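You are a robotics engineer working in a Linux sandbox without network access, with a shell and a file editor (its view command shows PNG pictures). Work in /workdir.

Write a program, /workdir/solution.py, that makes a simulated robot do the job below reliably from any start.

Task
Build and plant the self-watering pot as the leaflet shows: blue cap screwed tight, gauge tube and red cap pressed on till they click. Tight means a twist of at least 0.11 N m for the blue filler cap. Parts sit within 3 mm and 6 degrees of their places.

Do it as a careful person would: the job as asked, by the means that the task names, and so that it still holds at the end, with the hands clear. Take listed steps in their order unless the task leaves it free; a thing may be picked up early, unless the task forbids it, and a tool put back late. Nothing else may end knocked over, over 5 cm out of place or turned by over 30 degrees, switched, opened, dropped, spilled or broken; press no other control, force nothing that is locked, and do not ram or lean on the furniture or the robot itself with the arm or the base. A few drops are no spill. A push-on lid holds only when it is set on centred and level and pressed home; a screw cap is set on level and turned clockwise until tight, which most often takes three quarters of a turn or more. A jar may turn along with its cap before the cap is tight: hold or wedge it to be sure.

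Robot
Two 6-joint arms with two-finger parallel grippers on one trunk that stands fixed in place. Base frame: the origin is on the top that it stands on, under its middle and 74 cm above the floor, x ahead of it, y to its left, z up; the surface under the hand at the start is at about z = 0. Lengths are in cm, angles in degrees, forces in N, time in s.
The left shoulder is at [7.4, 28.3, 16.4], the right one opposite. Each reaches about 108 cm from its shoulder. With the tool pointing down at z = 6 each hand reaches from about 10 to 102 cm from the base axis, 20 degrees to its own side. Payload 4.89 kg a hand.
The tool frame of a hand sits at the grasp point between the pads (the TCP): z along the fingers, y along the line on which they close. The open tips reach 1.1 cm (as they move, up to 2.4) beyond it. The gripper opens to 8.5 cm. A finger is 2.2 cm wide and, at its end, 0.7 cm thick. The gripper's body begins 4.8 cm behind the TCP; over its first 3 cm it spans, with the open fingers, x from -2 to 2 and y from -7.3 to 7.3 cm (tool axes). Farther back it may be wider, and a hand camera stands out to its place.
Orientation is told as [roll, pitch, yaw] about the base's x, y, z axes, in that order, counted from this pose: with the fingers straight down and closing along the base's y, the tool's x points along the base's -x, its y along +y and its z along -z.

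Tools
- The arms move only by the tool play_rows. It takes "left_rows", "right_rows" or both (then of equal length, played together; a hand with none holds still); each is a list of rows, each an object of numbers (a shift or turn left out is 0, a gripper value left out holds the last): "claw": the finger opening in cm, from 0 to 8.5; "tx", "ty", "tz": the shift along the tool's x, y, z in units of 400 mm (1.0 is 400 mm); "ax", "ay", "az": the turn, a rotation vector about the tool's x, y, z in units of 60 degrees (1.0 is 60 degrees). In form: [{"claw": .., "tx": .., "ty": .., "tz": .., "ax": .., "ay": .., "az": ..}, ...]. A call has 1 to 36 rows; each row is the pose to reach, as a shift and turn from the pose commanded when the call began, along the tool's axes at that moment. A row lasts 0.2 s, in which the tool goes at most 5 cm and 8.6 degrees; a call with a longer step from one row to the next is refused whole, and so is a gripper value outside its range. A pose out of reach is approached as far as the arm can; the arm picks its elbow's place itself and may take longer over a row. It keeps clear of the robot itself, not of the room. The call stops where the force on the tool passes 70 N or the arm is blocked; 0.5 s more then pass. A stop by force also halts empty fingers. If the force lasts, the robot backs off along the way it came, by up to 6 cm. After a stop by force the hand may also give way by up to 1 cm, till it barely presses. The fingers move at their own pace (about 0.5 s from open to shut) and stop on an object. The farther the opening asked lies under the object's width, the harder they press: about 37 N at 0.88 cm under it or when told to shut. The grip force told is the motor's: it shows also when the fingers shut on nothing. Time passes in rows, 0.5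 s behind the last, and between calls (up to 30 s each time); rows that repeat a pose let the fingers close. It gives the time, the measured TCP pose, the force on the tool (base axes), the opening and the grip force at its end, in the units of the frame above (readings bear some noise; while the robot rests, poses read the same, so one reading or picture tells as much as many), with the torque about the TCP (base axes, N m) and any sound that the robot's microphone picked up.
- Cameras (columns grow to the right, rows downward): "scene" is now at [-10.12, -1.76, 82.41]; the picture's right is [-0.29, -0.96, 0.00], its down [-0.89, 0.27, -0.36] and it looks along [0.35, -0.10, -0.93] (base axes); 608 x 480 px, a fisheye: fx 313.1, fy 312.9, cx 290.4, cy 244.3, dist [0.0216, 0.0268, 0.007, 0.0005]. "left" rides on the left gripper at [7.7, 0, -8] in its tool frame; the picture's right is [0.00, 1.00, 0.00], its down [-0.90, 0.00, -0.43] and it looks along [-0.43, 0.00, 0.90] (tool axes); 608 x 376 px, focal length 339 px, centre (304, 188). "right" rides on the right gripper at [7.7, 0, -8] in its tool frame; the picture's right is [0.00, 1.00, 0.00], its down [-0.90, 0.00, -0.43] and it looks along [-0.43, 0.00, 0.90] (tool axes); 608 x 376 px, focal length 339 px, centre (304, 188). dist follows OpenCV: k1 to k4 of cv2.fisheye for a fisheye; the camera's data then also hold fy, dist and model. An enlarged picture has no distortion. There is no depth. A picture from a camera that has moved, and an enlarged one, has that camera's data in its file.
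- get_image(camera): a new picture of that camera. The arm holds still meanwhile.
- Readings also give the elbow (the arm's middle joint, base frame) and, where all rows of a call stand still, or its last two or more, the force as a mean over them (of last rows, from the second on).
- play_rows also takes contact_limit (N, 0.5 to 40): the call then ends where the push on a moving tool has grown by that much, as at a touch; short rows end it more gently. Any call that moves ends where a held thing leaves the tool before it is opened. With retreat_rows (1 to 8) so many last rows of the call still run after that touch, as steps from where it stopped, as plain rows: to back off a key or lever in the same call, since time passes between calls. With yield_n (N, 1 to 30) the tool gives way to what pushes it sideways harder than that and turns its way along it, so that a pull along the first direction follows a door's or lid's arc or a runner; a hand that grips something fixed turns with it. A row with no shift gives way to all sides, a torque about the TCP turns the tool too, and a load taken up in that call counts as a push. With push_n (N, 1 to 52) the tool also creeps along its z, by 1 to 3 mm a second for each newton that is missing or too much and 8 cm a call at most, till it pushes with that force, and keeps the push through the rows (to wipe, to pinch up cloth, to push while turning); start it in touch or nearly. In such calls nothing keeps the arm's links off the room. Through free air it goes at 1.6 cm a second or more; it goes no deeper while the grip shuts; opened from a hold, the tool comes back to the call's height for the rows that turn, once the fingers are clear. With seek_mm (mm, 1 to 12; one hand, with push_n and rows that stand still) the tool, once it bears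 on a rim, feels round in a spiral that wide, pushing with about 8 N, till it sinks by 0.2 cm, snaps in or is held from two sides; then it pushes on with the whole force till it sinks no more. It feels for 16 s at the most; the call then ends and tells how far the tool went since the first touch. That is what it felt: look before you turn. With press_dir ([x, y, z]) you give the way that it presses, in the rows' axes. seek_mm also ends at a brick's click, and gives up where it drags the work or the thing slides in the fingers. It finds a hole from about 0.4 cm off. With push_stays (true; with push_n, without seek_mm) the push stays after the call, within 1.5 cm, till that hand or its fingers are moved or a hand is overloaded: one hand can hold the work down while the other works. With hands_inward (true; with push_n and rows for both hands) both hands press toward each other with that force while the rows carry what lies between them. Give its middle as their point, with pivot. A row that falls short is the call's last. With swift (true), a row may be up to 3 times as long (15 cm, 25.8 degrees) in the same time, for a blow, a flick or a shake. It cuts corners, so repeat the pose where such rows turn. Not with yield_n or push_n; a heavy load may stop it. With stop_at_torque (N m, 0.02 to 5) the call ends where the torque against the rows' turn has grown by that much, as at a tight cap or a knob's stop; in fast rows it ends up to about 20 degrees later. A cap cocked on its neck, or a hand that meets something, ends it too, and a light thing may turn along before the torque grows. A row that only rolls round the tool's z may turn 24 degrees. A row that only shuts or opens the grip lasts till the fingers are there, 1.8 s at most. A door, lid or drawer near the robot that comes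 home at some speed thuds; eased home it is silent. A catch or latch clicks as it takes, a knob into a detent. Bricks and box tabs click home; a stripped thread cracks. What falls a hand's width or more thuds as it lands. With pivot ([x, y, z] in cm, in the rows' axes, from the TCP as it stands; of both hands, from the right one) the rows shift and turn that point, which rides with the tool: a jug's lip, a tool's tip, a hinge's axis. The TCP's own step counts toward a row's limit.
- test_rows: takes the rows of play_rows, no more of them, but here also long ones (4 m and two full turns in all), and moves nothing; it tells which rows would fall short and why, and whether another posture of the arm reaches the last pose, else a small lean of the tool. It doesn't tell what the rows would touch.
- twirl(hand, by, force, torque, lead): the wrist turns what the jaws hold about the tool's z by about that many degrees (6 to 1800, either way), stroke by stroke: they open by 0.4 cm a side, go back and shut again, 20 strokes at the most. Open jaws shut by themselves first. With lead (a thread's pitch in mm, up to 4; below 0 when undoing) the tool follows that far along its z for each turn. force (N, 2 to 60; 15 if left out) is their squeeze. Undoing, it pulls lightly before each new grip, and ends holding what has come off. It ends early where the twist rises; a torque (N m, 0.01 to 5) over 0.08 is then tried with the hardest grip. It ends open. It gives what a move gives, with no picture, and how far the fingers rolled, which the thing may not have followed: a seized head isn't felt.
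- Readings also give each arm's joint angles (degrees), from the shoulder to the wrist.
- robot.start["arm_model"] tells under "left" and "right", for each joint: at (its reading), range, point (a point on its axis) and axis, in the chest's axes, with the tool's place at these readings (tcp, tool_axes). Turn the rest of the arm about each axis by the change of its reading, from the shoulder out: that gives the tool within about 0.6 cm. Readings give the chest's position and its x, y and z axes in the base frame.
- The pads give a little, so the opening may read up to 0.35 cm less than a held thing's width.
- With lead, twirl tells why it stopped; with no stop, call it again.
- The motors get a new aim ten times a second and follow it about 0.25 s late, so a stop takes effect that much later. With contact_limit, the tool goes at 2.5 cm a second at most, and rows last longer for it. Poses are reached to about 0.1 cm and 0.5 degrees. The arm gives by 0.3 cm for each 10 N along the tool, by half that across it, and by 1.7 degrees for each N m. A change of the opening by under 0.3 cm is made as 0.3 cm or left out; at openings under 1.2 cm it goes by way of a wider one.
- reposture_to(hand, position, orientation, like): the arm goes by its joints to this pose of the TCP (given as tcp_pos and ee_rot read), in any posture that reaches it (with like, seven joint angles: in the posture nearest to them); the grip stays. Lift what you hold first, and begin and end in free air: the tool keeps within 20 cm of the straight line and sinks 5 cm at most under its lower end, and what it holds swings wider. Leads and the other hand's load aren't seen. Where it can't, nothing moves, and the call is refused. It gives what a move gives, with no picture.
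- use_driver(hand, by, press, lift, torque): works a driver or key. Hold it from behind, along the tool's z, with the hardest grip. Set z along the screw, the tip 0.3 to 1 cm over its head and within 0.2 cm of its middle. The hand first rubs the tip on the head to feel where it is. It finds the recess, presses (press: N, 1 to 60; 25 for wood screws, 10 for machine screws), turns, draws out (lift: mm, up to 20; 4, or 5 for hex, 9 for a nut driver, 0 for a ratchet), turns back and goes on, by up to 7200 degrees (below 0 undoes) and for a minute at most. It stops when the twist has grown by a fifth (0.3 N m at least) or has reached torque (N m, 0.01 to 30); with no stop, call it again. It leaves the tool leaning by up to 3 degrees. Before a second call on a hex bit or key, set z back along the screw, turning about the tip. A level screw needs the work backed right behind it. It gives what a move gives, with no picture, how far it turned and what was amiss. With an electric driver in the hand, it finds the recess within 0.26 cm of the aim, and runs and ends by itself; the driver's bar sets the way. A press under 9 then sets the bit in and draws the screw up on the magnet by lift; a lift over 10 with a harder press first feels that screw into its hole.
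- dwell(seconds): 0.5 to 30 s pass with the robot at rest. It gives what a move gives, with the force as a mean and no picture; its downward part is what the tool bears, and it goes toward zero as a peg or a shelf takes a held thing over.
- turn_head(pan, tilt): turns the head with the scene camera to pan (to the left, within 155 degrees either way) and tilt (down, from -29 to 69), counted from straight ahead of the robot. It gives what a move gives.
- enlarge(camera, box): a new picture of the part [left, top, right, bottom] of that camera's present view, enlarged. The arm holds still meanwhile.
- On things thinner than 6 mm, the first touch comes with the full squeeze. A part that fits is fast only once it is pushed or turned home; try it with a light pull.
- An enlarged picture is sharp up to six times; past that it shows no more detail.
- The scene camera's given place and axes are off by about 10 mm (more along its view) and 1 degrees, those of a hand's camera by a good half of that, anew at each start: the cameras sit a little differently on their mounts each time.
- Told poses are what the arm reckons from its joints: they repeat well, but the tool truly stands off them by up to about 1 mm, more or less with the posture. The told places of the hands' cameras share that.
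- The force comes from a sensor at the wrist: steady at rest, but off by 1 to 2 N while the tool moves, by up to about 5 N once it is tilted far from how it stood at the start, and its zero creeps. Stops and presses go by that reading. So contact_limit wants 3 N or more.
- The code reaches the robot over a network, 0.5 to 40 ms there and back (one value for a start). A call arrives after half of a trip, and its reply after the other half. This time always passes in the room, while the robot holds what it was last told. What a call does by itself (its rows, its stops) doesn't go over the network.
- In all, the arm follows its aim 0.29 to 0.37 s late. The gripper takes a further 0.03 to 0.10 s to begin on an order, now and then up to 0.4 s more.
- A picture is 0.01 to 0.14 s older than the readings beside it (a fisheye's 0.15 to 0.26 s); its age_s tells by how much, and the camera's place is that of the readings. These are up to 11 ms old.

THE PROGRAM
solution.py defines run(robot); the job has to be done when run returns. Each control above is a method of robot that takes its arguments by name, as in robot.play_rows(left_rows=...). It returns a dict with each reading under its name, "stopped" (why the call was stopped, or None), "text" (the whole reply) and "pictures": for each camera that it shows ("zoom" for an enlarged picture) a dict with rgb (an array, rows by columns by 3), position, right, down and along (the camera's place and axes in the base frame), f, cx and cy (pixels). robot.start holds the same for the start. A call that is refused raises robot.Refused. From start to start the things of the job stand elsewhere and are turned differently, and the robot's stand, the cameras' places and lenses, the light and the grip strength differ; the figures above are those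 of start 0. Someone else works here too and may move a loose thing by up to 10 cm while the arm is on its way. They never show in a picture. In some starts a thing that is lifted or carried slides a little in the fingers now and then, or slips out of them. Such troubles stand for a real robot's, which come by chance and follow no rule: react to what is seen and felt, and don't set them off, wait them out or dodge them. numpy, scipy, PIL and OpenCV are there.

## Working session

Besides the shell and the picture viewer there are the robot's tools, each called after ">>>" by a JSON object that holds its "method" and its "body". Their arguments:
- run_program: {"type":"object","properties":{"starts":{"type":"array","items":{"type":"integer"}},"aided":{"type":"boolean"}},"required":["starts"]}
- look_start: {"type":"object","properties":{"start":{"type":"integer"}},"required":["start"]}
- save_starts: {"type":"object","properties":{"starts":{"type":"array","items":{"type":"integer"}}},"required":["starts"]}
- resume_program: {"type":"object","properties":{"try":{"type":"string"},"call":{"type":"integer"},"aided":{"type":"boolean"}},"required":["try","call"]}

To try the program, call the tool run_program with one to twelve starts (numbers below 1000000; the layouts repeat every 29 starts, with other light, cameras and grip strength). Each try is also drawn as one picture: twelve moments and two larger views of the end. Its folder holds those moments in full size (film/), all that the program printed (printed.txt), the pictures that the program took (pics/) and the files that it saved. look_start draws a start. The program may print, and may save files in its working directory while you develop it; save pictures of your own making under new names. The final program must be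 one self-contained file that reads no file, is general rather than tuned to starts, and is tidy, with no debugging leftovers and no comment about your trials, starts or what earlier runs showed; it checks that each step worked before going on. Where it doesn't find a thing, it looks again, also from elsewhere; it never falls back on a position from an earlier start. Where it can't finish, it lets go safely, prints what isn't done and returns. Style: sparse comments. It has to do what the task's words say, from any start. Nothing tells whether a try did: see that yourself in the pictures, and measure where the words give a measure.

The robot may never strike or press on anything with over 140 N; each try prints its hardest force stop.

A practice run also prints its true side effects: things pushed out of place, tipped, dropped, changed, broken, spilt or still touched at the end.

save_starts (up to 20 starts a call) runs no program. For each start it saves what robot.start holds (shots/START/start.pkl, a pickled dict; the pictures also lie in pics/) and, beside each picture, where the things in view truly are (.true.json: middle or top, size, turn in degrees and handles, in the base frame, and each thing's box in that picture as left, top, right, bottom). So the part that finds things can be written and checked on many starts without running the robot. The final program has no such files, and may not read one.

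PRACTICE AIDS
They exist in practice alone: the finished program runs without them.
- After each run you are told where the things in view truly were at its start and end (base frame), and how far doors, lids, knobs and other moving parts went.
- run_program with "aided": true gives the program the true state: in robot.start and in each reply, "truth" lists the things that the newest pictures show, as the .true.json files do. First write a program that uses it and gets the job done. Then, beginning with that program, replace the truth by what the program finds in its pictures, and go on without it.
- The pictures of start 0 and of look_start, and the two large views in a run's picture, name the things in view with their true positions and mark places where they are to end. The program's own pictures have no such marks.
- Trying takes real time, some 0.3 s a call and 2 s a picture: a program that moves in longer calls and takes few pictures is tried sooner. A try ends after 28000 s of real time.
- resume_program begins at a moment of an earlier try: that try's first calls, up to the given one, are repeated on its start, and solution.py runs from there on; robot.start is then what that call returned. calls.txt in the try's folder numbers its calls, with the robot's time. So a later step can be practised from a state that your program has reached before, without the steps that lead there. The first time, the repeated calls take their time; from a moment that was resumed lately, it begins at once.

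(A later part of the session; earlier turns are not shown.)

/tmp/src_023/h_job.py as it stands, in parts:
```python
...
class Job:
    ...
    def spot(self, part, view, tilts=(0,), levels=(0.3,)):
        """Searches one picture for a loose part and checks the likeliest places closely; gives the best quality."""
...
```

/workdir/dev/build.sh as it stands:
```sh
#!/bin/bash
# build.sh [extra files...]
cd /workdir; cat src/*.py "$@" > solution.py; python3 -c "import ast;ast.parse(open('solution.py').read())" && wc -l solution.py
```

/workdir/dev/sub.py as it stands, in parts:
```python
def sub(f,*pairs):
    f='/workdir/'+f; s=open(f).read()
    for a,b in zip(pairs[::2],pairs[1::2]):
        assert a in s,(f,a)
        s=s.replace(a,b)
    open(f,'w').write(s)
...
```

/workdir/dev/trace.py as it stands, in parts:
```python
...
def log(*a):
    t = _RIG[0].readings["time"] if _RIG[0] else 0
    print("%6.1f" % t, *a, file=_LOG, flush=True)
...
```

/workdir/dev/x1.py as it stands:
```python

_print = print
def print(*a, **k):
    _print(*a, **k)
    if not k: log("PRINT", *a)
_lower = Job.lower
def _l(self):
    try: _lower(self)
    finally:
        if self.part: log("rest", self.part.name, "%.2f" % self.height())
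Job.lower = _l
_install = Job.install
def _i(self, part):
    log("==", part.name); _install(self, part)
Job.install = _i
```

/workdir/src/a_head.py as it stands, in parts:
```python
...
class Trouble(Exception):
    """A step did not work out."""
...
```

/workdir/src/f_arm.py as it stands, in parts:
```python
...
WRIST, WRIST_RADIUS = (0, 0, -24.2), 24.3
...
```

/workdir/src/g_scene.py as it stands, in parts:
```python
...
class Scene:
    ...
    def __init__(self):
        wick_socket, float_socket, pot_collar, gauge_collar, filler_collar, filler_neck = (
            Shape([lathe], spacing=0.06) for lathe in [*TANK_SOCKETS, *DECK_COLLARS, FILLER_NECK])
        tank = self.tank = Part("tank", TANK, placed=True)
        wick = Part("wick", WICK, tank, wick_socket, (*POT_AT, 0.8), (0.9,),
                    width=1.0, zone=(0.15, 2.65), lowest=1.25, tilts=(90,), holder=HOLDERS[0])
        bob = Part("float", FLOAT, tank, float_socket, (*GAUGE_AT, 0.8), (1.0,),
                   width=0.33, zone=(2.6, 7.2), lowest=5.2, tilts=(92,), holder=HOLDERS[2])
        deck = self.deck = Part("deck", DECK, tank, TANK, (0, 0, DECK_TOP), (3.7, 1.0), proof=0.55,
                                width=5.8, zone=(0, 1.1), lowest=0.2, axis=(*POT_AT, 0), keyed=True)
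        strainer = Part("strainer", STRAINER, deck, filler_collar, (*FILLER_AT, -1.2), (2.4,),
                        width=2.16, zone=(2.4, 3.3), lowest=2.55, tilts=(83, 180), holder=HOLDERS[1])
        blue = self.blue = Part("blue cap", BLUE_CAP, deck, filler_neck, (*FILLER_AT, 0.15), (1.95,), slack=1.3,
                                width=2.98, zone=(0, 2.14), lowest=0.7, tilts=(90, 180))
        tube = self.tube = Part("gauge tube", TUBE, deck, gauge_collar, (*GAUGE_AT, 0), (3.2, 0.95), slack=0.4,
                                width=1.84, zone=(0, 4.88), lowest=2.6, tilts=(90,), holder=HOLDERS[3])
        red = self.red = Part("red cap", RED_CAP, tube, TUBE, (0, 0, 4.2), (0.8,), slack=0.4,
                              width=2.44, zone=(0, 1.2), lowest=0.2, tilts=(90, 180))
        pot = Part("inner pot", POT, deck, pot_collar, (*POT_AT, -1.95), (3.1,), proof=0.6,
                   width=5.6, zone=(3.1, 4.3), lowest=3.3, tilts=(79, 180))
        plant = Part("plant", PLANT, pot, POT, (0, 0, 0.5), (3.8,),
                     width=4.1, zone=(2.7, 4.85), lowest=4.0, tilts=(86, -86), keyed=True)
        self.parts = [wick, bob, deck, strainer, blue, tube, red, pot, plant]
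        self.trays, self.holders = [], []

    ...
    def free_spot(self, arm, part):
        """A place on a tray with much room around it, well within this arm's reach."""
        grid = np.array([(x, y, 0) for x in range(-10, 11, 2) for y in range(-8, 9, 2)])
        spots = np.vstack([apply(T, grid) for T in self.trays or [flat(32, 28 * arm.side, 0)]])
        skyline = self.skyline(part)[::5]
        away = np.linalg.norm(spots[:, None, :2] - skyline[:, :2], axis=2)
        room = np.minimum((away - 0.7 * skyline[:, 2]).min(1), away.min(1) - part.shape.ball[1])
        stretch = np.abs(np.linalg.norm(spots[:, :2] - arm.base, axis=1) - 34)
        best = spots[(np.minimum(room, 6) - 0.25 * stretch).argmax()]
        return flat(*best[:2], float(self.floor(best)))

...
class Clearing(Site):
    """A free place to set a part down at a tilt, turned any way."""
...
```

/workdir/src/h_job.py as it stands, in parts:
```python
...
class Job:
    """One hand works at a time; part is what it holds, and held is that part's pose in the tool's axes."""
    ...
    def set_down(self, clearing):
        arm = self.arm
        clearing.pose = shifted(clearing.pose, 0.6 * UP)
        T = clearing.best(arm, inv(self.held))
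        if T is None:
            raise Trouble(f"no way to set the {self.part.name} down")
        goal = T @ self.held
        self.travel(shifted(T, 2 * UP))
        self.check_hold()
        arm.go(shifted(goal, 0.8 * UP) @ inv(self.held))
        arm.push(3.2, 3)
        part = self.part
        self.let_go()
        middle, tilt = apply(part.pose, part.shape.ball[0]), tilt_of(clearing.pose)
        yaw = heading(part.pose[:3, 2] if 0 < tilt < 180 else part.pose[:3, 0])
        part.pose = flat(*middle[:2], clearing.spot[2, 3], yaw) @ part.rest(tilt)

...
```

```bash
cd /workdir && python3 - <<'EOF'
exec(open('/workdir/dev/sub.py').read())
sub('src/g_scene.py', 'width=2.44, zone=(0, 1.2), lowest=0.2,', 'width=2.44, zone=(0, 1.2), lowest=-0.1,')
sub('src/g_scene.py', '''        stretch = np.abs(np.linalg.norm(spots[:, :2] - arm.base, axis=1) - 34)
        best = spots[(np.minimum(room, 6) - 0.25 * stretch).argmax()]
''', '''        far = np.linalg.norm(spots[:, :2] - arm.base, axis=1)
        barred = (far < WRIST_RADIUS + 3) + sum(np.hypot(*(spots - T[:3, 3])[:, :2].T) < 4 for T in arm.failed)
        best = spots[(np.minimum(room, 6) - 0.25 * np.abs(far - 34) - 10 * barred).argmax()]
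''')
sub('src/h_job.py', '''        if T is None:
            raise Trouble(f"no way to set''', '''        if T is None:
            arm.failed.append(clearing.spot)
            raise Trouble(f"no way to set''')
EOF
diff -r /tmp/src_034 src; for f in dev/x2.py dev/x3.py dev/x4.py dev/x5.py; do echo "--- $f"; head -40 $f; done
```

```text
diff -r /tmp/src_034/g_scene.py src/g_scene.py
94c94
<                               width=2.44, zone=(0, 1.2), lowest=0.2, tilts=(90, 180))
---
>                               width=2.44, zone=(0, 1.2), lowest=-0.1, tilts=(90, 180))
145,146c145,147
<         stretch = np.abs(np.linalg.norm(spots[:, :2] - arm.base, axis=1) - 34)
<         best = spots[(np.minimum(room, 6) - 0.25 * stretch).argmax()]
---
>         far = np.linalg.norm(spots[:, :2] - arm.base, axis=1)
>         barred = (far < WRIST_RADIUS + 3) + sum(np.hypot(*(spots - T[:3, 3])[:, :2].T) < 4 for T in arm.failed)
>         best = spots[(np.minimum(room, 6) - 0.25 * np.abs(far - 34) - 10 * barred).argmax()]
diff -r /tmp/src_034/h_job.py src/h_job.py
331a332
>             arm.failed.append(clearing.spot)
--- dev/x2.py
def run(robot):
    job = Job(robot); arm = job.arm
    cmd = [arm.tool]
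    def step(goal, n=3, tag="", **o):
        # exact bookkeeping of the commanded pose
        A = cmd[0]
        poses = arm.path(A, goal, o.pop("step", 4.4)); poses += poses[-1:] * (n - 1)
        rows = []
        for T in poses:
            s = inv(A) @ T; v = np.r_[s[:3, 3] / 40, turn_vector(s[:3, :3]) / 60]
            rows.append(dict(zip(("tx", "ty", "tz", "ax", "ay", "az"), map(float, v))))
        job.rig.call("play_rows", left_rows=rows, **o); cmd[0] = goal
        T = arm.tool
        print(tag, "err", (T[:3, 3] - goal[:3, 3]).round(2), turn_vector(T[:3, :3] @ goal[:3, :3].T).round(2))
    P = pose((36, 4, 22), aimed(-15))
    step(pose((45, 20, 25), aimed(-5)), tag="far"); step(P, tag="far")
    for i in range(2): step(P, tag="same")
    job.rig.call("dwell", seconds=1); print("dwell", arm.tool[:3, 3] - P[:3, 3])
    for d in [(.1,0,0),(.2,0,0),(.1,0,0),(0,0,0),(0,.1,0),(0,.2,0),(0,0,0),(0,0,-1),(0,0,-2),(0,0,-3),(0,0,-3),(.05,0,-3),(.1,0,-3),(.15,0,-3)]:
        step(shifted(P, d), tag=str(d))
    for z in (4, 5, 6):
        step(shifted(P, (.15, 0, -z)), tag="cl%d" % z, step=.12, contact_limit=4)
    for z in (5, 4, 5):
        step(shifted(P, (.15, 0, -z)), n=10, tag="long%d" % z)
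--- dev/x3.py

# exercise: lay parts down / turn them over on purpose, then let the normal code recover
PLANS = {"strainer": [83], "blue cap": [90, 180], "red cap": [90, 180], "wick": [90], "float": [92], "gauge tube": [90], "inner pot": [79], "plant": [86]}
def run(robot):
    job = Job(robot); job.prepare(); sc = job.scene
    tank_x = sc.tank.pose[0, 3]
    names = {0: ["strainer", "wick"], 1: ["blue cap", "float"], 2: ["red cap", "gauge tube"], 3: ["inner pot", "plant"]}[int(round(tank_x * 10)) % 4 if False else PICK(tank_x)]
    for part in [p for p in sc.parts if p.name in names]:
        log("==", part.name)
        try:
            for tilt in PLANS[part.name]:
                arm = max(job.rig.arms, key=lambda a: a.side * part.pose[1, 3]); job.use(arm)
                src, tgt = Site(sc, part, part.pose), Clearing(sc, part, arm, tilt)
                G = choose_grasp(arm, src, tgt)
                if G is None: raise Trouble("no grasp")
                job.take(part, src, G); job.set_down(tgt)
                log("set", part.pose[:3, 3], tilt_of(part.pose))
            part.pose = None
            for _ in range(8):
                try:
                    if part.pose is None: job.find(part, job.arm.tool[:3, 3]); print(part.name, "found tilt %.0f" % tilt_of(part.pose))
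                    if tilt_of(part.pose) < 5: break
                    src, G, tgt = job.plan(part); job.take(part, src, G); job.set_down(tgt)
                    if tilt_of(part.pose) < 5: part.pose = None
                except Trouble as t:
                    print(part.name, t); job.recover(t)
        except Trouble as t:
            print("x", part.name, t); job.recover(t); job.leave()
    job.leave()
def PICK(x): return int(np.abs(np.array([39.6, 29.4, 38.1, 36.8]) - x).argmin())
--- dev/x4.py

# exercise by start number SPxxx: S=1 topple part P where it stands, S=2 drop part P on the way, S=3 wrong belief of the tank
_NO = int((re.findall(r"start(\d+)", _os.getcwd()) or [0])[-1])
_S, _P, _RG = _NO // 10000 % 10, _NO // 1000 % 10, np.random.default_rng(_NO)
_KEYS = ["wick", "float", "deck", "strainer", "blue filler", "gauge tube", "red gauge", "inner pot", "alocasia"]
_TRUTH = {}
_call2 = Rig.call
def _c2(self, name, **k):
    o = _call2(self, name, **k)
    for t in o.get("truth") or []: _TRUTH[t["name"]] = t
    return o
Rig.call = _c2
def _truth(i): return next(("%s yaw %s tilt %s z %s" % (t["centre"], t["yaw"], t["tilt"], t["foot_top_z"]) for n, t in _TRUTH.items() if _KEYS[i] in n), "?")
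_find = Job.find
def _f(self, part, *a, **k):
    try: _find(self, part, *a, **k)
    finally: log("FOUND", part.name, None if part.pose is None else (apply(part.pose, part.shape.ball[0]), round(tilt_of(part.pose))), "TRUE", _truth(self.scene.parts.index(part)))
Job.find = _f
_go = Arm.go; _DROP = dict(shape=None, n=0)
def _g2(self, goal, claw=None, **k):
    if self.load and self.load[0][0] is _DROP["shape"] and gap(goal, self.tool) > 1.5:
        _DROP["n"] -= 1
        if _DROP["n"] < 0 or gap(goal, self.tool) > 12:
            _DROP["shape"] = None; P = self.path(self.tool, goal, 1.0); w = self.width
            _go(self, P[_RG.integers(len(P))], **k); self.play([self.tool] * 3, w + .7); self.play([self.tool] * 5, max(0, w - 1.2))
            log("DROPPED at", self.tool[:3, 3]); raise Trouble("slipped")
    _go(self, goal, claw, **k)
Arm.go = _g2
def _spill(job, off):
    arm = job.arm; w = arm.width; _go(arm, shifted(arm.tool, off))
    arm.play([arm.tool] * 3, w + .7); arm.play([shifted(arm.tool, z * UP) for z in (1, 3, 6, 8, 8)], w + .7); arm.grip(max(0, w - 1.2))
    log("SPILLED", off); raise Trouble("slipped")
def _off(lo, hi, z):
    a = _RG.uniform(0, 6.28); return np.r_[_RG.uniform(lo, hi) * np.array([np.cos(a), np.sin(a)]), z]
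_ARMED = [None]; _lw = Job.lower; _tk = Job.take
def _lw2(self):
    if _S == 4 and self.part is _ARMED[0]: _ARMED[0] = None; _spill(self, _off(.5, 1.3, -2.2))
    _lw(self)
def _tk2(self, *a):
    _tk(self, *a)
--- dev/x5.py

# empty and filled seats from the lookouts
_RG = np.random.default_rng(int((re.findall(r"start(\d+)", _os.getcwd()) or [0])[-1]))
def _looks(job, part, tag):
    keep = part.pose, part.placed
    part.placed = False
    x, y = part.home[:2, 3]
    for name, (dx, dy, h) in (("above", (*_RG.uniform(-2, 2, 2), 34)), ("aside", (0, 12 * job.arm.side, 32)), ("other", (0, -12 * job.arm.side, 32))):
        job.travel(job.arm.eyeing(np.r_[np.clip((x + dx, y + dy), *LOOKOUTS), 0], h, 0), 8.5)
        part.pose = None
        try: r = job.inspect(part)
        except Trouble: r = "lost"
        log("SEAT", tag, name, _N[0], r, job.scene.parts.index(part))
    part.pose, part.placed = keep
    if part.placed: part.pose = part.home
def run(robot):
    job = Job(robot); job.prepare()
    for part in job.scene.parts:
        _looks(job, part, "empty"); job.install(part); _looks(job, part, "full")
    job.leave()
```

```bash
cd /workdir && cat > dev/x6.py <<'EOF'

# every part is set down once after it has been taken
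_set_on = Job.set_on; _ONCE = set()
def _so(self, seat):
    if self.part.name not in _ONCE:
        _ONCE.add(self.part.name); c = Clearing(self.scene, self.part, self.arm, 0)
        log("FORCED", self.part.name, c.spot[:3, 3], "far %.1f" % np.linalg.norm(c.spot[:2, 3] - self.arm.base))
        return self.set_down(c)
    return _set_on(self, seat)
Job.set_on = _so
EOF
dev/build.sh dev/trace.py dev/x1.py dev/x6.py; python3 -c "print([(n,n%29) for n in (60014,60000,60003,60006,60009,60020,60023,60027)], 71%29)"
```

```text
1682 solution.py
[(60014, 13), (60000, 28), (60003, 2), (60006, 5), (60009, 8), (60020, 19), (60023, 22), (60027, 26)] 13
```

>>> {"method": "run_program", "body": {"starts": [60014,60000,60003,60006,60009,60020,60023,60027], "aided": true}}

```text
start 60014: the program ran to its end; ended at 893 s after 557 calls; force stops 0; side effects: none; picture: runs/040_start60014/film.png
truly, at the start (base frame, cm): pot tank middle [38.1, 6.7, 2.8], turned 61.0 degrees; yellow float middle [28.0, 32.0, 4.2], turned -90.0 degrees; grey deck middle [50.0, 35.3, 2.2], turned -1.0 degrees; green strainer middle [24.6, -9.8, 1.7], turned -41.0 degrees; black inner pot middle [41.0, -21.0, 2.6], turned -90.0 degrees; baby alocasia middle [40.3, -31.0, 4.5], turned -90.0 degrees; blue filler cap middle [34.2, -23.9, 1.6], turned 161.0 degrees; clear gauge tube middle [28.0, 25.5, 2.9], turned -90.0 degrees; red gauge cap middle [26.2, -16.4, 1.1], turned 33.0 degrees; self-watering pot leaflet middle [60.7, 1.5, 13.3], turned -90.0 degrees; teal planter tray middle [35.0, -26.0, 0.8], turned -90.0 degrees; blue planter tray middle [35.0, 32.0, 0.8], turned -90.0 degrees
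truly, at the end (base frame, cm): pot tank middle [38.1, 6.7, 2.8], turned 61.0 degrees; clay wick middle [36.2, 3.2, 2.2], turned -149.0 degrees; yellow float middle [36.7, 9.9, 4.6], turned -83.0 degrees; grey deck middle [38.0, 6.7, 5.5], turned 61.0 degrees; black inner pot middle [36.1, 3.2, 5.3], turned -59.0 degrees; baby alocasia middle [35.9, 3.4, 7.7], turned 61.0 degrees; blue filler cap middle [42.3, 10.3, 6.4], turned -138.0 degrees; clear gauge tube middle [36.6, 9.8, 7.6], turned -89.0 degrees; red gauge cap middle [36.6, 9.8, 10.0], turned -73.0 degrees
strainer: the strainer is not where it was
The pot is built and planted.

start 60000: the program ran to its end; ended at 921 s after 571 calls; force stops 0; side effects: none; picture: runs/040_start60000/film.png
truly, at the start (base frame, cm): pot tank middle [30.4, 0.2, 2.8], turned 16.0 degrees; yellow float middle [28.0, 32.0, 4.2], turned -90.0 degrees; grey deck middle [48.5, 34.1, 2.2], turned 51.0 degrees; green strainer middle [31.8, -31.6, 2.1], turned 174.0 degrees; black inner pot middle [39.6, -19.5, 2.6], turned -90.0 degrees; baby alocasia middle [38.9, -29.5, 4.5], turned -90.0 degrees; clear gauge tube middle [28.0, 25.5, 2.9], turned -90.0 degrees; red gauge cap middle [31.7, -23.0, 1.1], turned -84.0 degrees; self-watering pot leaflet middle [60.5, 3.0, 13.3], turned -90.0 degrees; tube plug middle [54.3, -57.0, 0.7], turned 90.0 degrees; blue planter tray middle [35.0, 32.0, 0.8], turned -90.0 degrees; teal planter tray middle [33.6, -24.5, 0.8], turned -90.0 degrees; tube plug middle [54.3, -58.9, 0.7], turned 90.0 degrees
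truly, at the end (base frame, cm): pot tank middle [30.4, 0.2, 2.8], turned 16.0 degrees; clay wick middle [26.6, -0.9, 2.2], turned -164.0 degrees; yellow float middle [31.5, 3.4, 4.6], turned -124.0 degrees; grey deck middle [30.5, 0.2, 5.5], turned 16.0 degrees; black inner pot middle [26.6, -0.8, 5.3], turned -44.0 degrees; baby alocasia middle [26.4, -0.6, 7.7], turned 16.0 degrees; blue filler cap middle [36.0, -0.3, 6.4], turned -4.0 degrees; clear gauge tube middle [31.6, 3.5, 7.6], turned -134.0 degrees; red gauge cap middle [31.6, 3.5, 10.0], turned -41.0 degrees
red cap: the red cap is not where it was
The pot is built and planted.

start 60003: the program ran to its end; ended at 504 s after 329 calls; force stops 0; side effects: none; picture: runs/040_start60003/film.png
truly, at the start (base frame, cm): pot tank middle [38.1, -2.2, 2.8], turned -95.0 degrees; grey deck middle [40.3, 26.2, 2.1], turned -40.0 degrees; green strainer middle [26.1, -9.7, 1.7], turned -32.0 degrees; black inner pot middle [41.0, -21.0, 2.6], turned -90.0 degrees; baby alocasia middle [40.3, -31.0, 4.5], turned -90.0 degrees; blue filler cap middle [27.6, -24.6, 1.6], turned -105.0 degrees; red gauge cap middle [32.8, -45.0, 0.7], turned 83.0 degrees; self-watering pot leaflet middle [60.5, 3.0, 13.3], turned -90.0 degrees; blue planter tray middle [35.0, 32.0, 0.8], turned -90.0 degrees; teal planter tray middle [35.0, -26.0, 0.8], turned -90.0 degrees
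truly, at the end (base frame, cm): pot tank middle [38.1, -2.2, 2.8], turned -95.0 degrees; clay wick middle [38.5, 1.8, 2.2], turned -155.0 degrees; yellow float middle [43.9, 42.4, 1.4], turned 4.0 degrees; grey deck middle [40.3, 26.2, 2.1], turned -40.0 degrees; green strainer middle [26.1, -9.7, 1.7], turned -32.0 degrees; black inner pot middle [41.0, -21.0, 2.6], turned -90.0 degrees; baby alocasia middle [40.3, -31.0, 4.5], turned -90.0 degrees; blue filler cap middle [27.6, -24.6, 1.6], turned -105.0 degrees; clear gauge tube middle [28.0, 25.5, 2.9], turned -90.0 degrees; red gauge cap middle [32.8, -45.0, 0.7], turned 83.0 degrees
float: the float is not where it was
float: the float is not where it was
float: the float is not where it was
float: the float is not where it was
float: the float is not where it was
float: the float is not where it was
float: the float is not where it was
Giving up: the float would not go on.
Not done: float, deck, strainer, blue cap, gauge tube, red cap, inner pot, plant.

start 60006: the program ran to its end; ended at 988 s after 606 calls; force stops 0; side effects: none; picture: runs/040_start60006/film.png
truly, at the start (base frame, cm): pot tank middle [28.7, -0.1, 2.8], turned 73.0 degrees; grey deck middle [41.7, 34.2, 2.1], turned -170.0 degrees; green strainer middle [33.3, -16.4, 2.1], turned 65.0 degrees; black inner pot middle [41.0, -21.0, 2.6], turned -90.0 degrees; baby alocasia middle [40.3, -31.0, 4.5], turned -90.0 degrees; blue filler cap middle [24.7, -33.5, 1.6], turned -31.0 degrees; clear gauge tube middle [28.0, 25.5, 2.9], turned -90.0 degrees; red gauge cap middle [27.5, -39.8, 0.7], turned -168.0 degrees; blue planter tray middle [35.0, 32.0, 0.8], turned -90.0 degrees; teal planter tray middle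 [35.0, -26.0, 0.8], turned -90.0 degrees; self-watering pot leaflet middle [60.5, 3.0, 13.3], turned -90.0 degrees; blue towel middle [26.9, 57.0, 2.0], its own corners [[25.0, 57.3, 0.1], [18.5, 52.8, 1.2], [35.0, 51.6, 1.5], [41.3, 53.4, 0.1]], 21% lying open; tube plug middle [54.3, -57.0, 0.7], turned 90.0 degrees
truly, at the end (base frame, cm): pot tank middle [28.6, -0.1, 2.8], turned 73.0 degrees; clay wick middle [27.5, -3.9, 2.2], turned -170.0 degrees; yellow float middle [26.6, 2.6, 4.6], turned 175.0 degrees; grey deck middle [28.6, -0.1, 5.5], turned 73.0 degrees; black inner pot middle [27.4, -3.9, 5.3], turned -61.0 degrees; baby alocasia middle [27.1, -3.9, 7.7], turned 73.0 degrees; blue filler cap middle [32.0, 4.3, 6.4], turned 108.0 degrees; clear gauge tube middle [26.5, 2.6, 7.6], turned -119.0 degrees; red gauge cap middle [26.5, 2.6, 10.0], turned -52.0 degrees
red cap: the red cap is not where it was
The pot is built and planted.

start 60009: the program ran to its end; ended at 892 s after 536 calls; force stops 0; side effects: none; picture: runs/040_start60009/film.png
truly, at the start (base frame, cm): pot tank middle [37.0, 8.0, 2.8], turned 95.0 degrees; yellow float middle [28.0, 32.0, 4.2], turned -90.0 degrees; grey deck middle [49.5, 34.1, 2.3], turned 12.0 degrees; green strainer middle [32.9, -30.9, 2.1], turned -96.0 degrees; black inner pot middle [41.0, -21.0, 2.6], turned -90.0 degrees; baby alocasia middle [40.3, -31.0, 4.5], turned -90.0 degrees; blue filler cap middle [27.6, -45.8, 1.2], turned 114.0 degrees; clear gauge tube middle [28.0, 25.5, 2.9], turned -90.0 degrees; red gauge cap middle [24.3, -36.5, 1.1], turned -70.0 degrees; self-watering pot leaflet middle [60.5, 3.0, 13.3], turned -90.0 degrees; blue planter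 tray middle [35.0, 32.0, 0.8], turned -90.0 degrees; teal planter tray middle [35.0, -26.0, 0.8], turned -90.0 degrees
truly, at the end (base frame, cm): pot tank middle [37.0, 8.0, 2.8], turned 95.0 degrees; clay wick middle [37.3, 4.0, 2.2], turned -145.0 degrees; yellow float middle [34.1, 9.8, 4.6], turned -165.0 degrees; grey deck middle [37.0, 8.1, 5.5], turned 94.0 degrees; black inner pot middle [37.3, 4.1, 5.3], turned -24.0 degrees; baby alocasia middle [37.0, 4.0, 7.7], turned 94.0 degrees; blue filler cap middle [38.6, 13.4, 6.4], turned 178.0 degrees; clear gauge tube middle [34.1, 9.9, 7.6], turned -98.0 degrees; red gauge cap middle [34.1, 9.9, 10.0], turned 10.0 degrees
The pot is built and planted.

start 60020: the program ran to its end; ended at 880 s after 555 calls; force stops 1, the hardest at 70 N; side effects: none; picture: runs/040_start60020/film.png
truly, at the start (base frame, cm): pot tank middle [34.4, -1.7, 2.8], turned 168.0 degrees; grey deck middle [43.0, 38.8, 2.3], turned 169.0 degrees; green strainer middle [29.1, -11.7, 1.7], turned 126.0 degrees; black inner pot middle [41.0, -21.0, 2.6], turned -90.0 degrees; baby alocasia middle [40.3, -31.0, 4.5], turned -90.0 degrees; blue filler cap middle [31.2, -26.9, 1.6], turned 59.0 degrees; red gauge cap middle [26.0, -45.6, 0.7], turned -75.0 degrees; self-watering pot leaflet middle [61.1, 1.4, 13.3], turned -89.0 degrees; blue planter tray middle [35.0, 32.0, 0.8], turned -90.0 degrees; teal planter tray middle [35.0, -26.0, 0.8], turned -90.0 degrees
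truly, at the end (base frame, cm): pot tank middle [34.4, -1.7, 2.8], turned 168.0 degrees; clay wick middle [38.3, -2.6, 2.2], turned -54.0 degrees; yellow float middle [31.9, -4.1, 4.6], turned -151.0 degrees; grey deck middle [34.5, -1.7, 5.5], turned 167.0 degrees; black inner pot middle [38.4, -2.5, 5.3], turned -72.0 degrees; baby alocasia middle [38.3, -2.8, 7.7], turned 167.0 degrees; blue filler cap middle [29.8, 1.4, 6.4], turned 93.0 degrees; clear gauge tube middle [31.9, -4.0, 7.6], turned -130.0 degrees; red gauge cap middle [31.9, -4.0, 10.0], turned 4.0 degrees
deck: the left hand did not get there (stopped in row 3 (left hand): the force on the tool passed its limit at 70 N (the readings are from after the stop); the commanded pose is now the measured one)
The pot is built and planted.

start 60023: the program ran to its end; ended at 851 s after 540 calls; force stops 0; side effects: none; picture: runs/040_start60023/film.png
truly, at the start (base frame, cm): pot tank middle [33.0, 5.0, 2.8], turned 175.0 degrees; grey deck middle [38.7, 36.3, 2.0], turned 113.0 degrees; green strainer middle [29.9, -9.2, 1.7], turned 162.0 degrees; black inner pot middle [41.0, -21.0, 2.6], turned -90.0 degrees; baby alocasia middle [40.3, -31.0, 4.5], turned -90.0 degrees; blue filler cap middle [33.8, -17.2, 1.6], turned 150.0 degrees; clear gauge tube middle [28.0, 25.5, 2.9], turned -90.0 degrees; red gauge cap middle [26.4, -28.2, 1.1], turned -77.0 degrees; self-watering pot leaflet middle [61.3, 4.4, 13.3], turned -90.0 degrees; blue planter tray middle [35.0, 32.0, 0.8], turned -90.0 degrees; teal planter tray middle [35.0, -26.0, 0.8], turned -90.0 degrees
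truly, at the end (base frame, cm): pot tank middle [33.1, 5.0, 2.8], turned 174.0 degrees; clay wick middle [37.1, 4.6, 2.2], turned -81.0 degrees; yellow float middle [30.8, 2.5, 4.6], turned -146.0 degrees; grey deck middle [33.2, 5.1, 5.5], turned 174.0 degrees; black inner pot middle [37.2, 4.7, 5.3], turned -65.0 degrees; baby alocasia middle [37.2, 4.4, 7.7], turned 174.0 degrees; blue filler cap middle [28.2, 7.6, 6.4], turned 146.0 degrees; clear gauge tube middle [30.9, 2.5, 7.6], turned -95.0 degrees; red gauge cap middle [30.9, 2.5, 10.0], turned -54.0 degrees
The pot is built and planted.

start 60027: the program ran to its end; ended at 908 s after 555 calls; force stops 0; side effects: none; picture: runs/040_start60027/film.png
truly, at the start (base frame, cm): pot tank middle [31.9, -0.4, 2.8], turned -149.0 degrees; grey deck middle [41.0, 35.6, 2.0], turned -85.0 degrees; green strainer middle [31.9, -19.5, 2.1], turned 134.0 degrees; black inner pot middle [41.0, -21.0, 2.6], turned -90.0 degrees; baby alocasia middle [40.3, -31.0, 4.5], turned -90.0 degrees; blue filler cap middle [34.8, -45.2, 1.2], turned -32.0 degrees; clear gauge tube middle [28.0, 25.5, 2.9], turned -90.0 degrees; red gauge cap middle [23.2, -33.4, 1.1], turned -76.0 degrees; self-watering pot leaflet middle [60.8, 3.2, 13.3], turned -90.0 degrees; blue planter tray middle [35.0, 32.0, 0.8], turned -90.0 degrees; teal planter tray middle [35.0, -26.0, 0.8], turned -90.0 degrees
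truly, at the end (base frame, cm): pot tank middle [31.9, -0.4, 2.8], turned -149.0 degrees; clay wick middle [35.4, 1.6, 2.2], turned -75.0 degrees; yellow float middle [31.6, -3.9, 4.6], turned -153.0 degrees; grey deck middle [32.0, -0.4, 5.5], turned -150.0 degrees; black inner pot middle [35.4, 1.6, 5.3], turned -61.0 degrees; baby alocasia middle [35.6, 1.4, 7.7], turned -150.0 degrees; blue filler cap middle [26.5, -1.3, 6.4], turned 31.0 degrees; clear gauge tube middle [31.6, -3.8, 7.6], turned -134.0 degrees; red gauge cap middle [31.6, -3.8, 10.0], turned 89.0 degrees
inner pot: the inner pot is not where it was
The pot is built and planted.
```

```bash
cd /workdir && awk '/== float/{f=1} f' runs/040_start60003/log.txt | grep -v "check_hold" | cut -c1-200 | head -90
```

```text
 150.2 == float
 150.2 grasp float left Seat 0>0 lean 8 yaw 15 twist 5 room 1.00 G [0.22 0.06 7.77] 0.8s
 155.7 #54 refit1 FLOAT q0.85 p0.50 n258 at [28.11 32.02  0.4 ] d [0.05 0.01 0.  ] r [0. 0. 0.] t0
 164.8   l play_rows {'contact_limit': 5} tcp [28.35 32.07  8.23] F [-0.1  0.2 -0.1] M [-0.04 -0.01  0.02] w 2.76 
 164.8 #55 refit1 FLOAT q0.81 p0.53 n254 at [28.11 32.03  0.4 ] d [-0.    0.01  0.  ] r [0. 0. 0.] t0
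 167.6   grip 0.00 -> 0.36 26.3 F [-0.3  0.4  0.4]
 169.9 FORCED float [43.1  37.94  0.4 ] far 37.3
 178.4   l play_rows {'contact_limit': 3} tcp [43.36 37.99  8.93] F [0.  0.3 0.4] M [-0.04 -0.02  0.01] w 0.32 stopped in row 8 (left hand): the force on the tool changed by as much as was asked; the 
 179.8   grip 1.40 -> 1.4 0.0 F [ 0.   0.4 -0.1]
 182.2 grasp float left Seat 0>0 lean 0 yaw 13 twist -1 room 1.00 G [0.   0.   7.64] 0.3s
 183.9 #58 refit1 FLOAT q0.22 p0.03 n272 at [43.07 37.42  0.4 ] d [-0.04 -0.49 -0.  ] r [0. 0. 0.] t0
 183.9 PRINT float: the float is not where it was
 188.8 #59 sightings1 FLOAT q0.27 p0.04 n221 at [28.64 32.32  0.4 ] d [0.58 0.32 0.  ] r [0. 0. 0.] t0
 188.8 #60 sightings1 FLOAT q0.72 p0.35 n246 at [43.1  38.85  1.23] d [ 0.03 -0.1  -0.05] r [0.8 0.  1.9] t91
 188.8 #61 sightings1 FLOAT q0.21 p0.49 n130 at [43.03 40.38  0.4 ] d [-0.16 -0.08 -0.  ] r [0. 0. 0.] t0
 193.4 #62 confirm2 FLOAT q0.74 p0.37 n277 at [43.09 38.85  1.28] d [-0.01 -0.    0.06] r [2.  0.1 0.1] t89
 193.4 grasp float left Clearing 89>0 lean 25 yaw 92 twist 49 room 0.52 G [-1.47  0.    8.22] 3.7s
 201.3 #63 refit1 FLOAT q0.76 p0.39 n267 at [43.07 38.86  1.23] d [-0.02  0.02 -0.05] r [ 0.7  0.  -0.1] t89
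 210.2   l play_rows {'contact_limit': 5} tcp [42.78 46.98  2.9 ] F [ 0.4  0.9 -0.2] M [-0.13  0.04 -0.01] w 2.72 
 210.2 #64 refit1 FLOAT q0.77 p0.36 n271 at [43.1  38.89  1.23] d [ 0.03  0.03 -0.01] r [0.1 0.  0.1] t88
 213.1   grip 0.00 -> 0.32 25.9 F [ 0.4  0.9 -0.2]
 226.6   l play_rows {'contact_limit': 3} tcp [42.1  37.    9.53] F [-1.4 -2.8  3.3] M [-0.11  0.16  0.15] w 0.32 stopped in row 8 (left hand): the force on the tool changed by as much as was asked; t
 228.0   grip 1.40 -> 1.4 0.1 F [-1.2 -2.8  3. ]
 230.4 grasp float left Seat 0>0 lean 0 yaw 16 twist 1 room 1.00 G [0.   0.   7.64] 0.2s
 236.6 #67 refit1 FLOAT q0.19 p0.03 n271 at [43.32 37.37  0.4 ] d [ 0.28 -0.63  0.  ] r [0. 0. 0.] t0
 236.6 PRINT float: the float is not where it was
 241.5 #68 sightings1 FLOAT q0.26 p0.04 n230 at [28.63 32.31  0.4 ] d [0.57 0.31 0.  ] r [0. 0. 0.] t0
 241.5 #69 sightings1 FLOAT q0.72 p0.35 n246 at [43.23 38.93  1.23] d [-0.31 -0.03 -0.05] r [ 0.8  0.1 -4.3] t91
 241.5 #70 sightings1 FLOAT q0.22 p0.43 n129 at [43.05 40.45  0.4 ] d [-0.09 -0.08 -0.  ] r [0. 0. 0.] t0
 246.1 #71 confirm2 FLOAT q0.75 p0.37 n277 at [43.24 38.93  1.21] d [ 0.01  0.01 -0.02] r [1.9 0.2 0.2] t89
 246.1 grasp float left Clearing 89>0 lean 29 yaw 92 twist 42 room 0.41 G [-1.77  0.47  8.04] 4.1s
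 254.6 #72 refit1 FLOAT q0.76 p0.40 n237 at [43.2  38.96  1.19] d [-0.04  0.03 -0.02] r [ 0.2  0.  -0.7] t89
 263.8   l play_rows {'contact_limit': 5} tcp [42.01 46.87  3.11] F [0.1 0.4 0.2] M [-0.01  0.02 -0.01] w 1.44 
 263.8 #73 refit1 FLOAT q0.72 p0.38 n265 at [43.21 38.96  1.18] d [ 0.   -0.   -0.01] r [ 0.1  0.  -0.3] t89
 266.4   grip 0.00 -> 0.36 26.3 F [0.1 0.4 0.6]
 280.1   l play_rows {'contact_limit': 3} tcp [41.85 36.62  9.32] F [-1.  -3.   3.8] M [-0.1   0.15  0.19] w 0.36 stopped in row 8 (left hand): the force on the tool changed by as much as was asked; t
 281.5   grip 1.40 -> 1.4 0.1 F [-1.2 -2.7  2.8]
 283.9 grasp float left Seat 0>0 lean 0 yaw 15 twist 1 room 1.00 G [0.   0.   7.64] 0.3s
 290.0 #76 refit1 FLOAT q0.21 p0.03 n271 at [43.16 37.41  0.4 ] d [ 0.08 -0.5   0.  ] r [0. 0. 0.] t0
 290.0 PRINT float: the float is not where it was
 295.0 #77 sightings1 FLOAT q0.28 p0.04 n218 at [28.65 32.28  0.4 ] d [0.59 0.28 0.  ] r [0. 0. 0.] t0
 295.0 #78 sightings1 FLOAT q0.72 p0.36 n246 at [43.33 38.95  1.22] d [ 0.03 -0.11 -0.06] r [0.9 0.  3.7] t91
 295.0 #79 sightings1 FLOAT q0.23 p0.45 n130 at [43.21 40.47  0.4 ] d [-0.09 -0.09 -0.  ] r [0. 0. 0.] t0
 299.6 #80 confirm2 FLOAT q0.65 p0.41 n277 at [43.31 38.96  1.19] d [-0.02  0.01 -0.03] r [1.9 0.1 0.1] t89
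 299.6 grasp float left Clearing 89>0 lean 25 yaw 94 twist 51 room 0.44 G [-1.83  0.    8.04] 4.1s
 307.8 #81 refit1 FLOAT q0.75 p0.40 n263 at [43.34 39.01  1.18] d [ 0.02  0.05 -0.01] r [ 0.1  0.  -0. ] t89
 316.1   l play_rows {'contact_limit': 5} tcp [42.77 47.04  3.16] F [ 0.6  0.9 -0.2] M [-0.11  0.08 -0.05] w 2.72 
 316.1 #82 refit1 FLOAT q0.74 p0.39 n267 at [43.3  39.01  1.18] d [-0.04  0.01 -0.01] r [ 0.1  0.  -0. ] t89
 319.0   grip 0.00 -> 0.36 26.0 F [0.7 1.1 0. ]
 332.6   l play_rows {'contact_limit': 3} tcp [41.84 36.69  9.34] F [-0.6 -2.8  3.3] M [-0.11  0.19  0.21] w 0.32 stopped in row 8 (left hand): the force on the tool changed by as much as was asked; t
 334.4   grip 1.40 -> 1.4 0.1 F [-0.7 -2.8  3. ]
 336.8 grasp float left Seat 0>0 lean 0 yaw 16 twist 1 room 1.00 G [0.   0.   7.64] 0.3s
 343.0 #85 refit1 FLOAT q0.18 p0.03 n271 at [43.16 37.43  0.4 ] d [ 0.06 -0.53 -0.  ] r [0. 0. 0.] t0
 343.0 PRINT float: the float is not where it was
 347.9 #86 sightings1 FLOAT q0.27 p0.04 n229 at [28.62 32.33  0.4 ] d [0.56 0.33 0.  ] r [0. 0. 0.] t0
 347.9 #87 sightings1 FLOAT q0.72 p0.34 n246 at [43.08 38.98  1.2 ] d [-0.06 -0.06 -0.07] r [1.1 0.  2.7] t91
 347.9 #88 sightings1 FLOAT q0.22 p0.48 n130 at [43.08 40.5   0.4 ] d [-0.06 -0.04 -0.  ] r [0. 0. 0.] t0
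 352.3 #89 confirm2 FLOAT q0.73 p0.38 n277 at [43.07 38.98  1.24] d [-0.01  0.    0.03] r [1.8 0.1 0.1] t89
 352.3 grasp float left Clearing 89>0 lean 25 yaw 93 twist 50 room 0.47 G [-1.47  0.    7.87] 3.7s
 360.3 #90 refit1 FLOAT q0.75 p0.39 n262 at [43.06 39.01  1.22] d [-0.01  0.02 -0.01] r [ 0.2  0.  -0.1] t89
 369.1   l play_rows {'contact_limit': 5} tcp [42.71 46.8   2.83] F [ 0.9  1.  -0.4] M [-0.12  0.11 -0.04] w 2.72 
 369.1 #91 refit1 FLOAT q0.74 p0.37 n266 at [43.08 39.01  1.21] d [ 0.02  0.01 -0.01] r [0.2 0.  0.1] t89
 371.8   grip 0.00 -> 0.32 25.7 F [ 0.5  0.9 -0.4]
 385.3   l play_rows {'contact_limit': 3} tcp [42.04 36.86  9.13] F [-0.7 -2.8  3.9] M [-0.1   0.18  0.2 ] w 0.32 stopped in row 8 (left hand): the force on the tool changed by as much as was asked; t
 386.7   grip 1.40 -> 1.4 0.1 F [-0.8 -2.6  3. ]
 389.1 grasp float left Seat 0>0 lean 0 yaw 15 twist 1 room 1.00 G [0.   0.   7.64] 0.2s
 395.2 #94 refit1 FLOAT q0.19 p0.03 n271 at [43.15 37.4   0.4 ] d [ 0.1  -0.52  0.  ] r [0. 0. 0.] t0
 395.2 PRINT float: the float is not where it was
 400.1 #95 sightings1 FLOAT q0.28 p0.04 n226 at [28.62 32.32  0.4 ] d [0.56 0.32 0.  ] r [0. 0. 0.] t0
 400.1 #96 sightings1 FLOAT q0.72 p0.34 n246 at [42.87 38.87  1.22] d [-0.07 -0.06 -0.06] r [0.9 0.  1.3] t91
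 400.1 #97 sightings1 FLOAT q0.29 p0.45 n125 at [42.91 39.62  0.4 ] d [-0.03  0.05 -0.  ] r [0. 0. 0.] t0
 404.2 #98 confirm2 FLOAT q0.66 p0.41 n277 at [42.84 38.87  1.22] d [-0.03 -0.    0.01] r [ 1.6  0.  -0. ] t89
 404.2 grasp float left Clearing 89>0 lean 25 yaw 91 twist 49 room 0.43 G [-1.83  0.    8.04] 3.4s
 411.9 #99 refit1 FLOAT q0.75 p0.40 n263 at [42.87 38.89  1.19] d [ 0.02  0.03 -0.03] r [0.5 0.  0.2] t89
 420.1   l play_rows {'contact_limit': 5} tcp [42.67 46.92  3.17] F [ 0.7  0.9 -0.3] M [-0.1   0.1  -0.03] w 2.72 
 420.1 #100 refit1 FLOAT q0.73 p0.39 n267 at [42.88 38.9   1.19] d [ 0.01  0.01 -0.  ] r [0.1 0.  0. ] t89
 422.8   grip 0.00 -> 0.36 26.2 F [0.9 0.9 0. ]
 436.4   l play_rows {'contact_limit': 3} tcp [41.83 36.63  9.35] F [-0.8 -2.7  3.7] M [-0.14  0.21  0.2 ] w 0.36 stopped in row 8 (left hand): the force on the tool changed by as much as was asked; t
 437.8   grip 1.40 -> 1.4 0.0 F [-1.  -2.8  3.1]
 440.2 grasp float left Seat 0>0 lean 0 yaw 15 twist 0 room 1.00 G [0.   0.   7.64] 0.3s
 446.4 #103 refit1 FLOAT q0.19 p0.03 n272 at [43.18 37.42  0.4 ] d [ 0.06 -0.47  0.  ] r [0. 0. 0.] t0
 446.4 PRINT float: the float is not where it was
 451.3 #104 sightings1 FLOAT q0.16 p0.04 n221 at [28.06 32.03  0.4 ] d [-0.    0.03  0.  ] r [0. 0. 0.] t0
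 451.3 #105 sightings1 FLOAT q0.72 p0.37 n246 at [43.36 39.08  1.2 ] d [-0.15  0.01 -0.08] r [ 1.2 -0.  -1.3] t91
 451.3 #106 sightings1 FLOAT q0.21 p0.49 n130 at [43.36 40.61  0.4 ] d [-0.15 -0.09 -0.  ] r [0. 0. 0.] t0
 455.7 #107 confirm2 FLOAT q0.65 p0.41 n277 at [43.33 39.07  1.22] d [-0.03 -0.    0.02] r [ 1.5 -0.  -0. ] t89
 455.7 grasp float left Clearing 89>0 lean 25 yaw 89 twist 47 room 0.66 G [-1.83  0.    8.04] 3.7s
 463.6 #108 refit1 FLOAT q0.75 p0.43 n263 at [43.29 39.08  1.21] d [-0.05  0.   -0.01] r [ 0.2 -0.   0.1] t89
 471.9   l play_rows {'contact_limit': 5} tcp [43.55 47.11  3.13] F [ 0.4  0.7 -0.3] M [-0.09  0.06 -0.01] w 2.72 
 471.9 #109 refit1 FLOAT q0.73 p0.40 n267 at [43.29 39.07  1.2 ] d [ 0.   -0.01 -0.01] r [ 0.1 -0.  -0. ] t89
```

```bash
cd /workdir && awk '/== deck/{f=1} /== strainer/{f=0} f' runs/040_start60020/log.txt | cut -c1-220 | head -50; grep -h FORCED runs/040_start600*/log.txt | awk '{print $NF}' | sort -n | sed -n '1p;$p'
```

```text
 221.2 == deck
 221.2 grasp deck left Seat 0>0 lean 0 yaw -41 twist -54 room 0.60 G [-4.    0.    2.15] 1.2s
 228.1 #81 refit1 DECK q0.80 p0.68 n529 at [42.99 38.79  1.87] d [-0.02 -0.02  0.2 ] r [ 0.6  0.2 -0. ] t0
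 236.3   l play_rows {'contact_limit': 5} tcp [46.97 38.05  4.05] F [ 0.6 -0.2  0.5] M [0.03 0.11 0.  ] w 8.2 
 236.3 #82 refit1 DECK q0.78 p0.67 n472 at [43.01 38.8   1.88] d [0.01 0.01 0.01] r [ 0.1 -0.1  0. ] t0
 239.1   grip 4.60 -> 5.75 28.3 F [ 0.2 -0.2  0.6]
 241.3 #83 check_hold DECK q0.78 p0.63 n464 at [42.96 38.76  3.67] d [ 0.    0.01 -0.  ] r [ 0.  -0.  -0.3] t0
 241.3 FORCED deck [38.98 33.98  0.4 ] far 34.0
 246.7 #84 check_hold DECK q0.27 p0.64 n470 at [33.53 28.51  3.6 ] d [-0.12 -0.06 -0.03] r [-0.   0.3 -1.2] t0
 246.7 #85 check_hold DECK q0.35 p0.66 n481 at [33.5  28.39  2.6 ] d [-0.1  -0.19 -0.13] r [ 0.1  0.6 -2.6] t1
 246.7 #86 check_hold DECK q0.38 p0.66 n473 at [33.48 28.39  3.09] d [-0.08 -0.19 -0.12] r [ 0.1  1.4 -2.6] t1
 246.7 #87 check_hold DECK q0.39 p0.66 n473 at [33.47 28.38  3.14] d [-0.07 -0.19  0.23] r [ 0.1  1.8 -2.6] t2
 246.7 #88 check_hold DECK q0.36 p0.65 n475 at [33.47 28.39  3.23] d [-0.07 -0.19  0.64] r [ 0.2  0.4 -2.7] t1
 246.7 #89 check_hold DECK q0.39 p0.64 n452 at [33.5  28.42  4.5 ] d [-0.1  -0.15 -0.23] r [ 0.3  2.4 -2.6] t2
 246.7 #90 check_hold DECK q0.39 p0.64 n436 at [33.49 28.42  4.54] d [-0.09 -0.16  0.14] r [ 0.2  0.8 -2.6] t1
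 249.8   l play_rows {} tcp [37.23 30.7   4.95] F [0.4 2.8 9.6] M [-0.24  0.29  0.04] w 5.68 stopped in row 3 (left hand): the force on the tool passed its limit at 70 N (the readings are from after the  stops so far: 1,
 249.8 PRINT deck: the left hand did not get there (stopped in row 3 (left hand): the force on the tool passed its limit at 70 N (the readings are from after the stop); the commanded pose is now the measured one)
 252.2   l play_rows {} tcp [37.21 30.63  8.77] F [ 0.4 -0.1 -1. ] M [ 0.03  0.05 -0.04] w 5.68  stops so far: 1, the hardest at 70 N
 253.7   l play_rows {} tcp [42.82 35.04  8.96] F [ 0.2 -0.2 -0.5] M [ 0.04  0.03 -0.01] w 5.68  stops so far: 1, the hardest at 70 N
 255.0   l play_rows {} tcp [42.77 35.03  5.03] F [ 0.  -0.7  4. ] M [ 0.07 -0.08 -0.03] w 5.68  stops so far: 1, the hardest at 70 N
 255.0 #91 check_hold DECK q0.31 p0.57 n453 at [39.71 32.39  3.62] d [ 0.02 -0.1  -0.03] r [ 0.1  0.5 -1.7] t0
 255.0 #92 check_hold DECK q0.37 p0.63 n482 at [39.92 32.26  1.93] d [-0.13 -0.26  0.56] r [-0.1 -2.9 -3.8] t3
 255.0 #93 check_hold DECK q0.37 p0.62 n474 at [39.88 32.27  2.34] d [-0.09 -0.25  0.64] r [-0.   1.5 -3.5] t1
 255.0 #94 check_hold DECK q0.37 p0.55 n460 at [39.85 32.35  3.49] d [-0.11 -0.16 -0.11] r [ 0.2  1.6 -3.4] t1
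 255.0 #95 check_hold DECK q0.38 p0.56 n428 at [39.83 32.34  3.62] d [-0.07 -0.17  0.26] r [ 0.1 -3.  -3.7] t3
 255.0 #96 check_hold DECK q0.36 p0.57 n395 at [39.83 32.36  3.82] d [-0.06 -0.15  0.46] r [-0.2 -4.2 -3.7] t5
 255.0 #97 check_hold DECK q0.29 p0.53 n395 at [39.74 32.42  3.89] d [ 0.03 -0.08  0.8 ] r [-0.  -3.4 -2.2] t4
 257.0   l play_rows {} tcp [43.   34.99  3.82] F [ 0.1  1.4 11.4] M [-0.03 -0.01  0.1 ] w 5.68  stops so far: 1, the hardest at 70 N
 258.2   l play_rows {} tcp [43.02 34.99  3.81] F [-1.3  2.2 18.7] M [-0.06  0.15  0.16] w 5.68  stops so far: 1, the hardest at 70 N
 259.4   l play_rows {} tcp [43.01 34.97  3.68] F [ 0.2 -0.7 23.2] M [ 0.04  0.2  -0.03] w 5.68  stops so far: 1, the hardest at 70 N
 260.6   l play_rows {'contact_limit': 3} tcp [42.92 34.96  3.68] F [1.2 0.1 1.6] M [ 0.07  0.   -0.02] w 5.68 stopped in row 3 (left hand): the force on the tool changed by as much as was asked; the commanded pose now l
 262.0   l play_rows {} tcp [42.84 34.85  3.65] F [ 0.6 -0.2  0. ] M [ 0.02  0.11 -0.01] w 6.64  stops so far: 1, the hardest at 70 N
 262.0   grip 6.60 -> 6.64 0.2 F [ 0.6 -0.2  0. ]
 264.5   l play_rows {} tcp [42.82 34.84  6.74] F [ 0.7 -0.2 -0.6] M [ 0.03  0.13 -0.05] w 6.64  stops so far: 1, the hardest at 70 N
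 264.5 grasp deck left Seat 0>0 lean 0 yaw 10 twist -1 room 0.60 G [-4.    0.    2.15] 1.2s
 267.0   l play_rows {} tcp [42.79 35.01  6.06] F [ 0.4 -0.1  0. ] M [ 0.03  0.07 -0.02] w 8.25  stops so far: 1, the hardest at 70 N
 267.0 #98 refit1 DECK q0.80 p0.71 n509 at [39.47 32.51  1.61] d [-0.26  0.04  0.71] r [ 0.  -0.5 -2.4] t0
 268.4   l play_rows {} tcp [42.61 34.91  6.74] F [ 0.6  0.  -0.5] M [ 0.    0.11 -0.04] w 8.25  stops so far: 1, the hardest at 70 N
 275.2   l play_rows {'contact_limit': 5} tcp [42.58 34.87  3.79] F [ 0.2 -0.2  0.1] M [ 0.02  0.06 -0.01] w 8.25  stops so far: 1, the hardest at 70 N
 275.2 #99 refit1 DECK q0.78 p0.69 n472 at [39.45 32.5   1.63] d [-0.02 -0.01  0.03] r [0.1 0.1 0. ] t0
 276.6   l play_rows {} tcp [42.59 34.87  3.79] F [0.4 0.2 0.2] M [-0.03  0.09 -0.01] w 8.25  stops so far: 1, the hardest at 70 N
 278.1   l play_rows {} tcp [42.59 34.86  3.8 ] F [0.7 0.3 0.8] M [ 0.01  0.11 -0.01] w 5.75  stops so far: 1, the hardest at 70 N
 278.1   grip 4.60 -> 5.75 27.8 F [0.7 0.3 0.8]
 280.3   l play_rows {} tcp [42.57 34.89  5.6 ] F [ 0.   0.1 -1.2] M [ 0.    0.   -0.03] w 5.75  stops so far: 1, the hardest at 70 N
 280.3 #100 check_hold DECK q0.77 p0.63 n463 at [39.38 32.49  3.48] d [ 0.05 -0.04 -0.05] r [-0.1  0.5  0. ] t0
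 281.9   l play_rows {} tcp [42.58 34.87 12.41] F [ 0.1 -0.1 -1.2] M [ 0.03 -0.02 -0.03] w 5.75  stops so far: 1, the hardest at 70 N
 285.4   l play_rows {} tcp [38.41 -2.6  13.76] F [ 0.6  0.3 -0.8] M [-0.06  0.08 -0.01] w 5.75  stops so far: 1, the hardest at 70 N
 285.4 #101 track_assembly ? q0.90 p1.00 n145 at [34.37 -1.75  0.  ] d [-0.01 -0.    0.  ] r [0.  0.  0.1] t0
 285.4 #102 check_hold DECK q0.77 p0.68 n463 at [34.5  -1.8  11.63] d [-0.   -0.01  0.01] r [-0.1 -0.1  0. ] t0
 285.4 #103 check_hold DECK q0.77 p0.69 n464 at [34.5  -1.8  11.63] d [ 0. -0.  0.] r [-0. -0.  0.] t0
31.4
37.3
```

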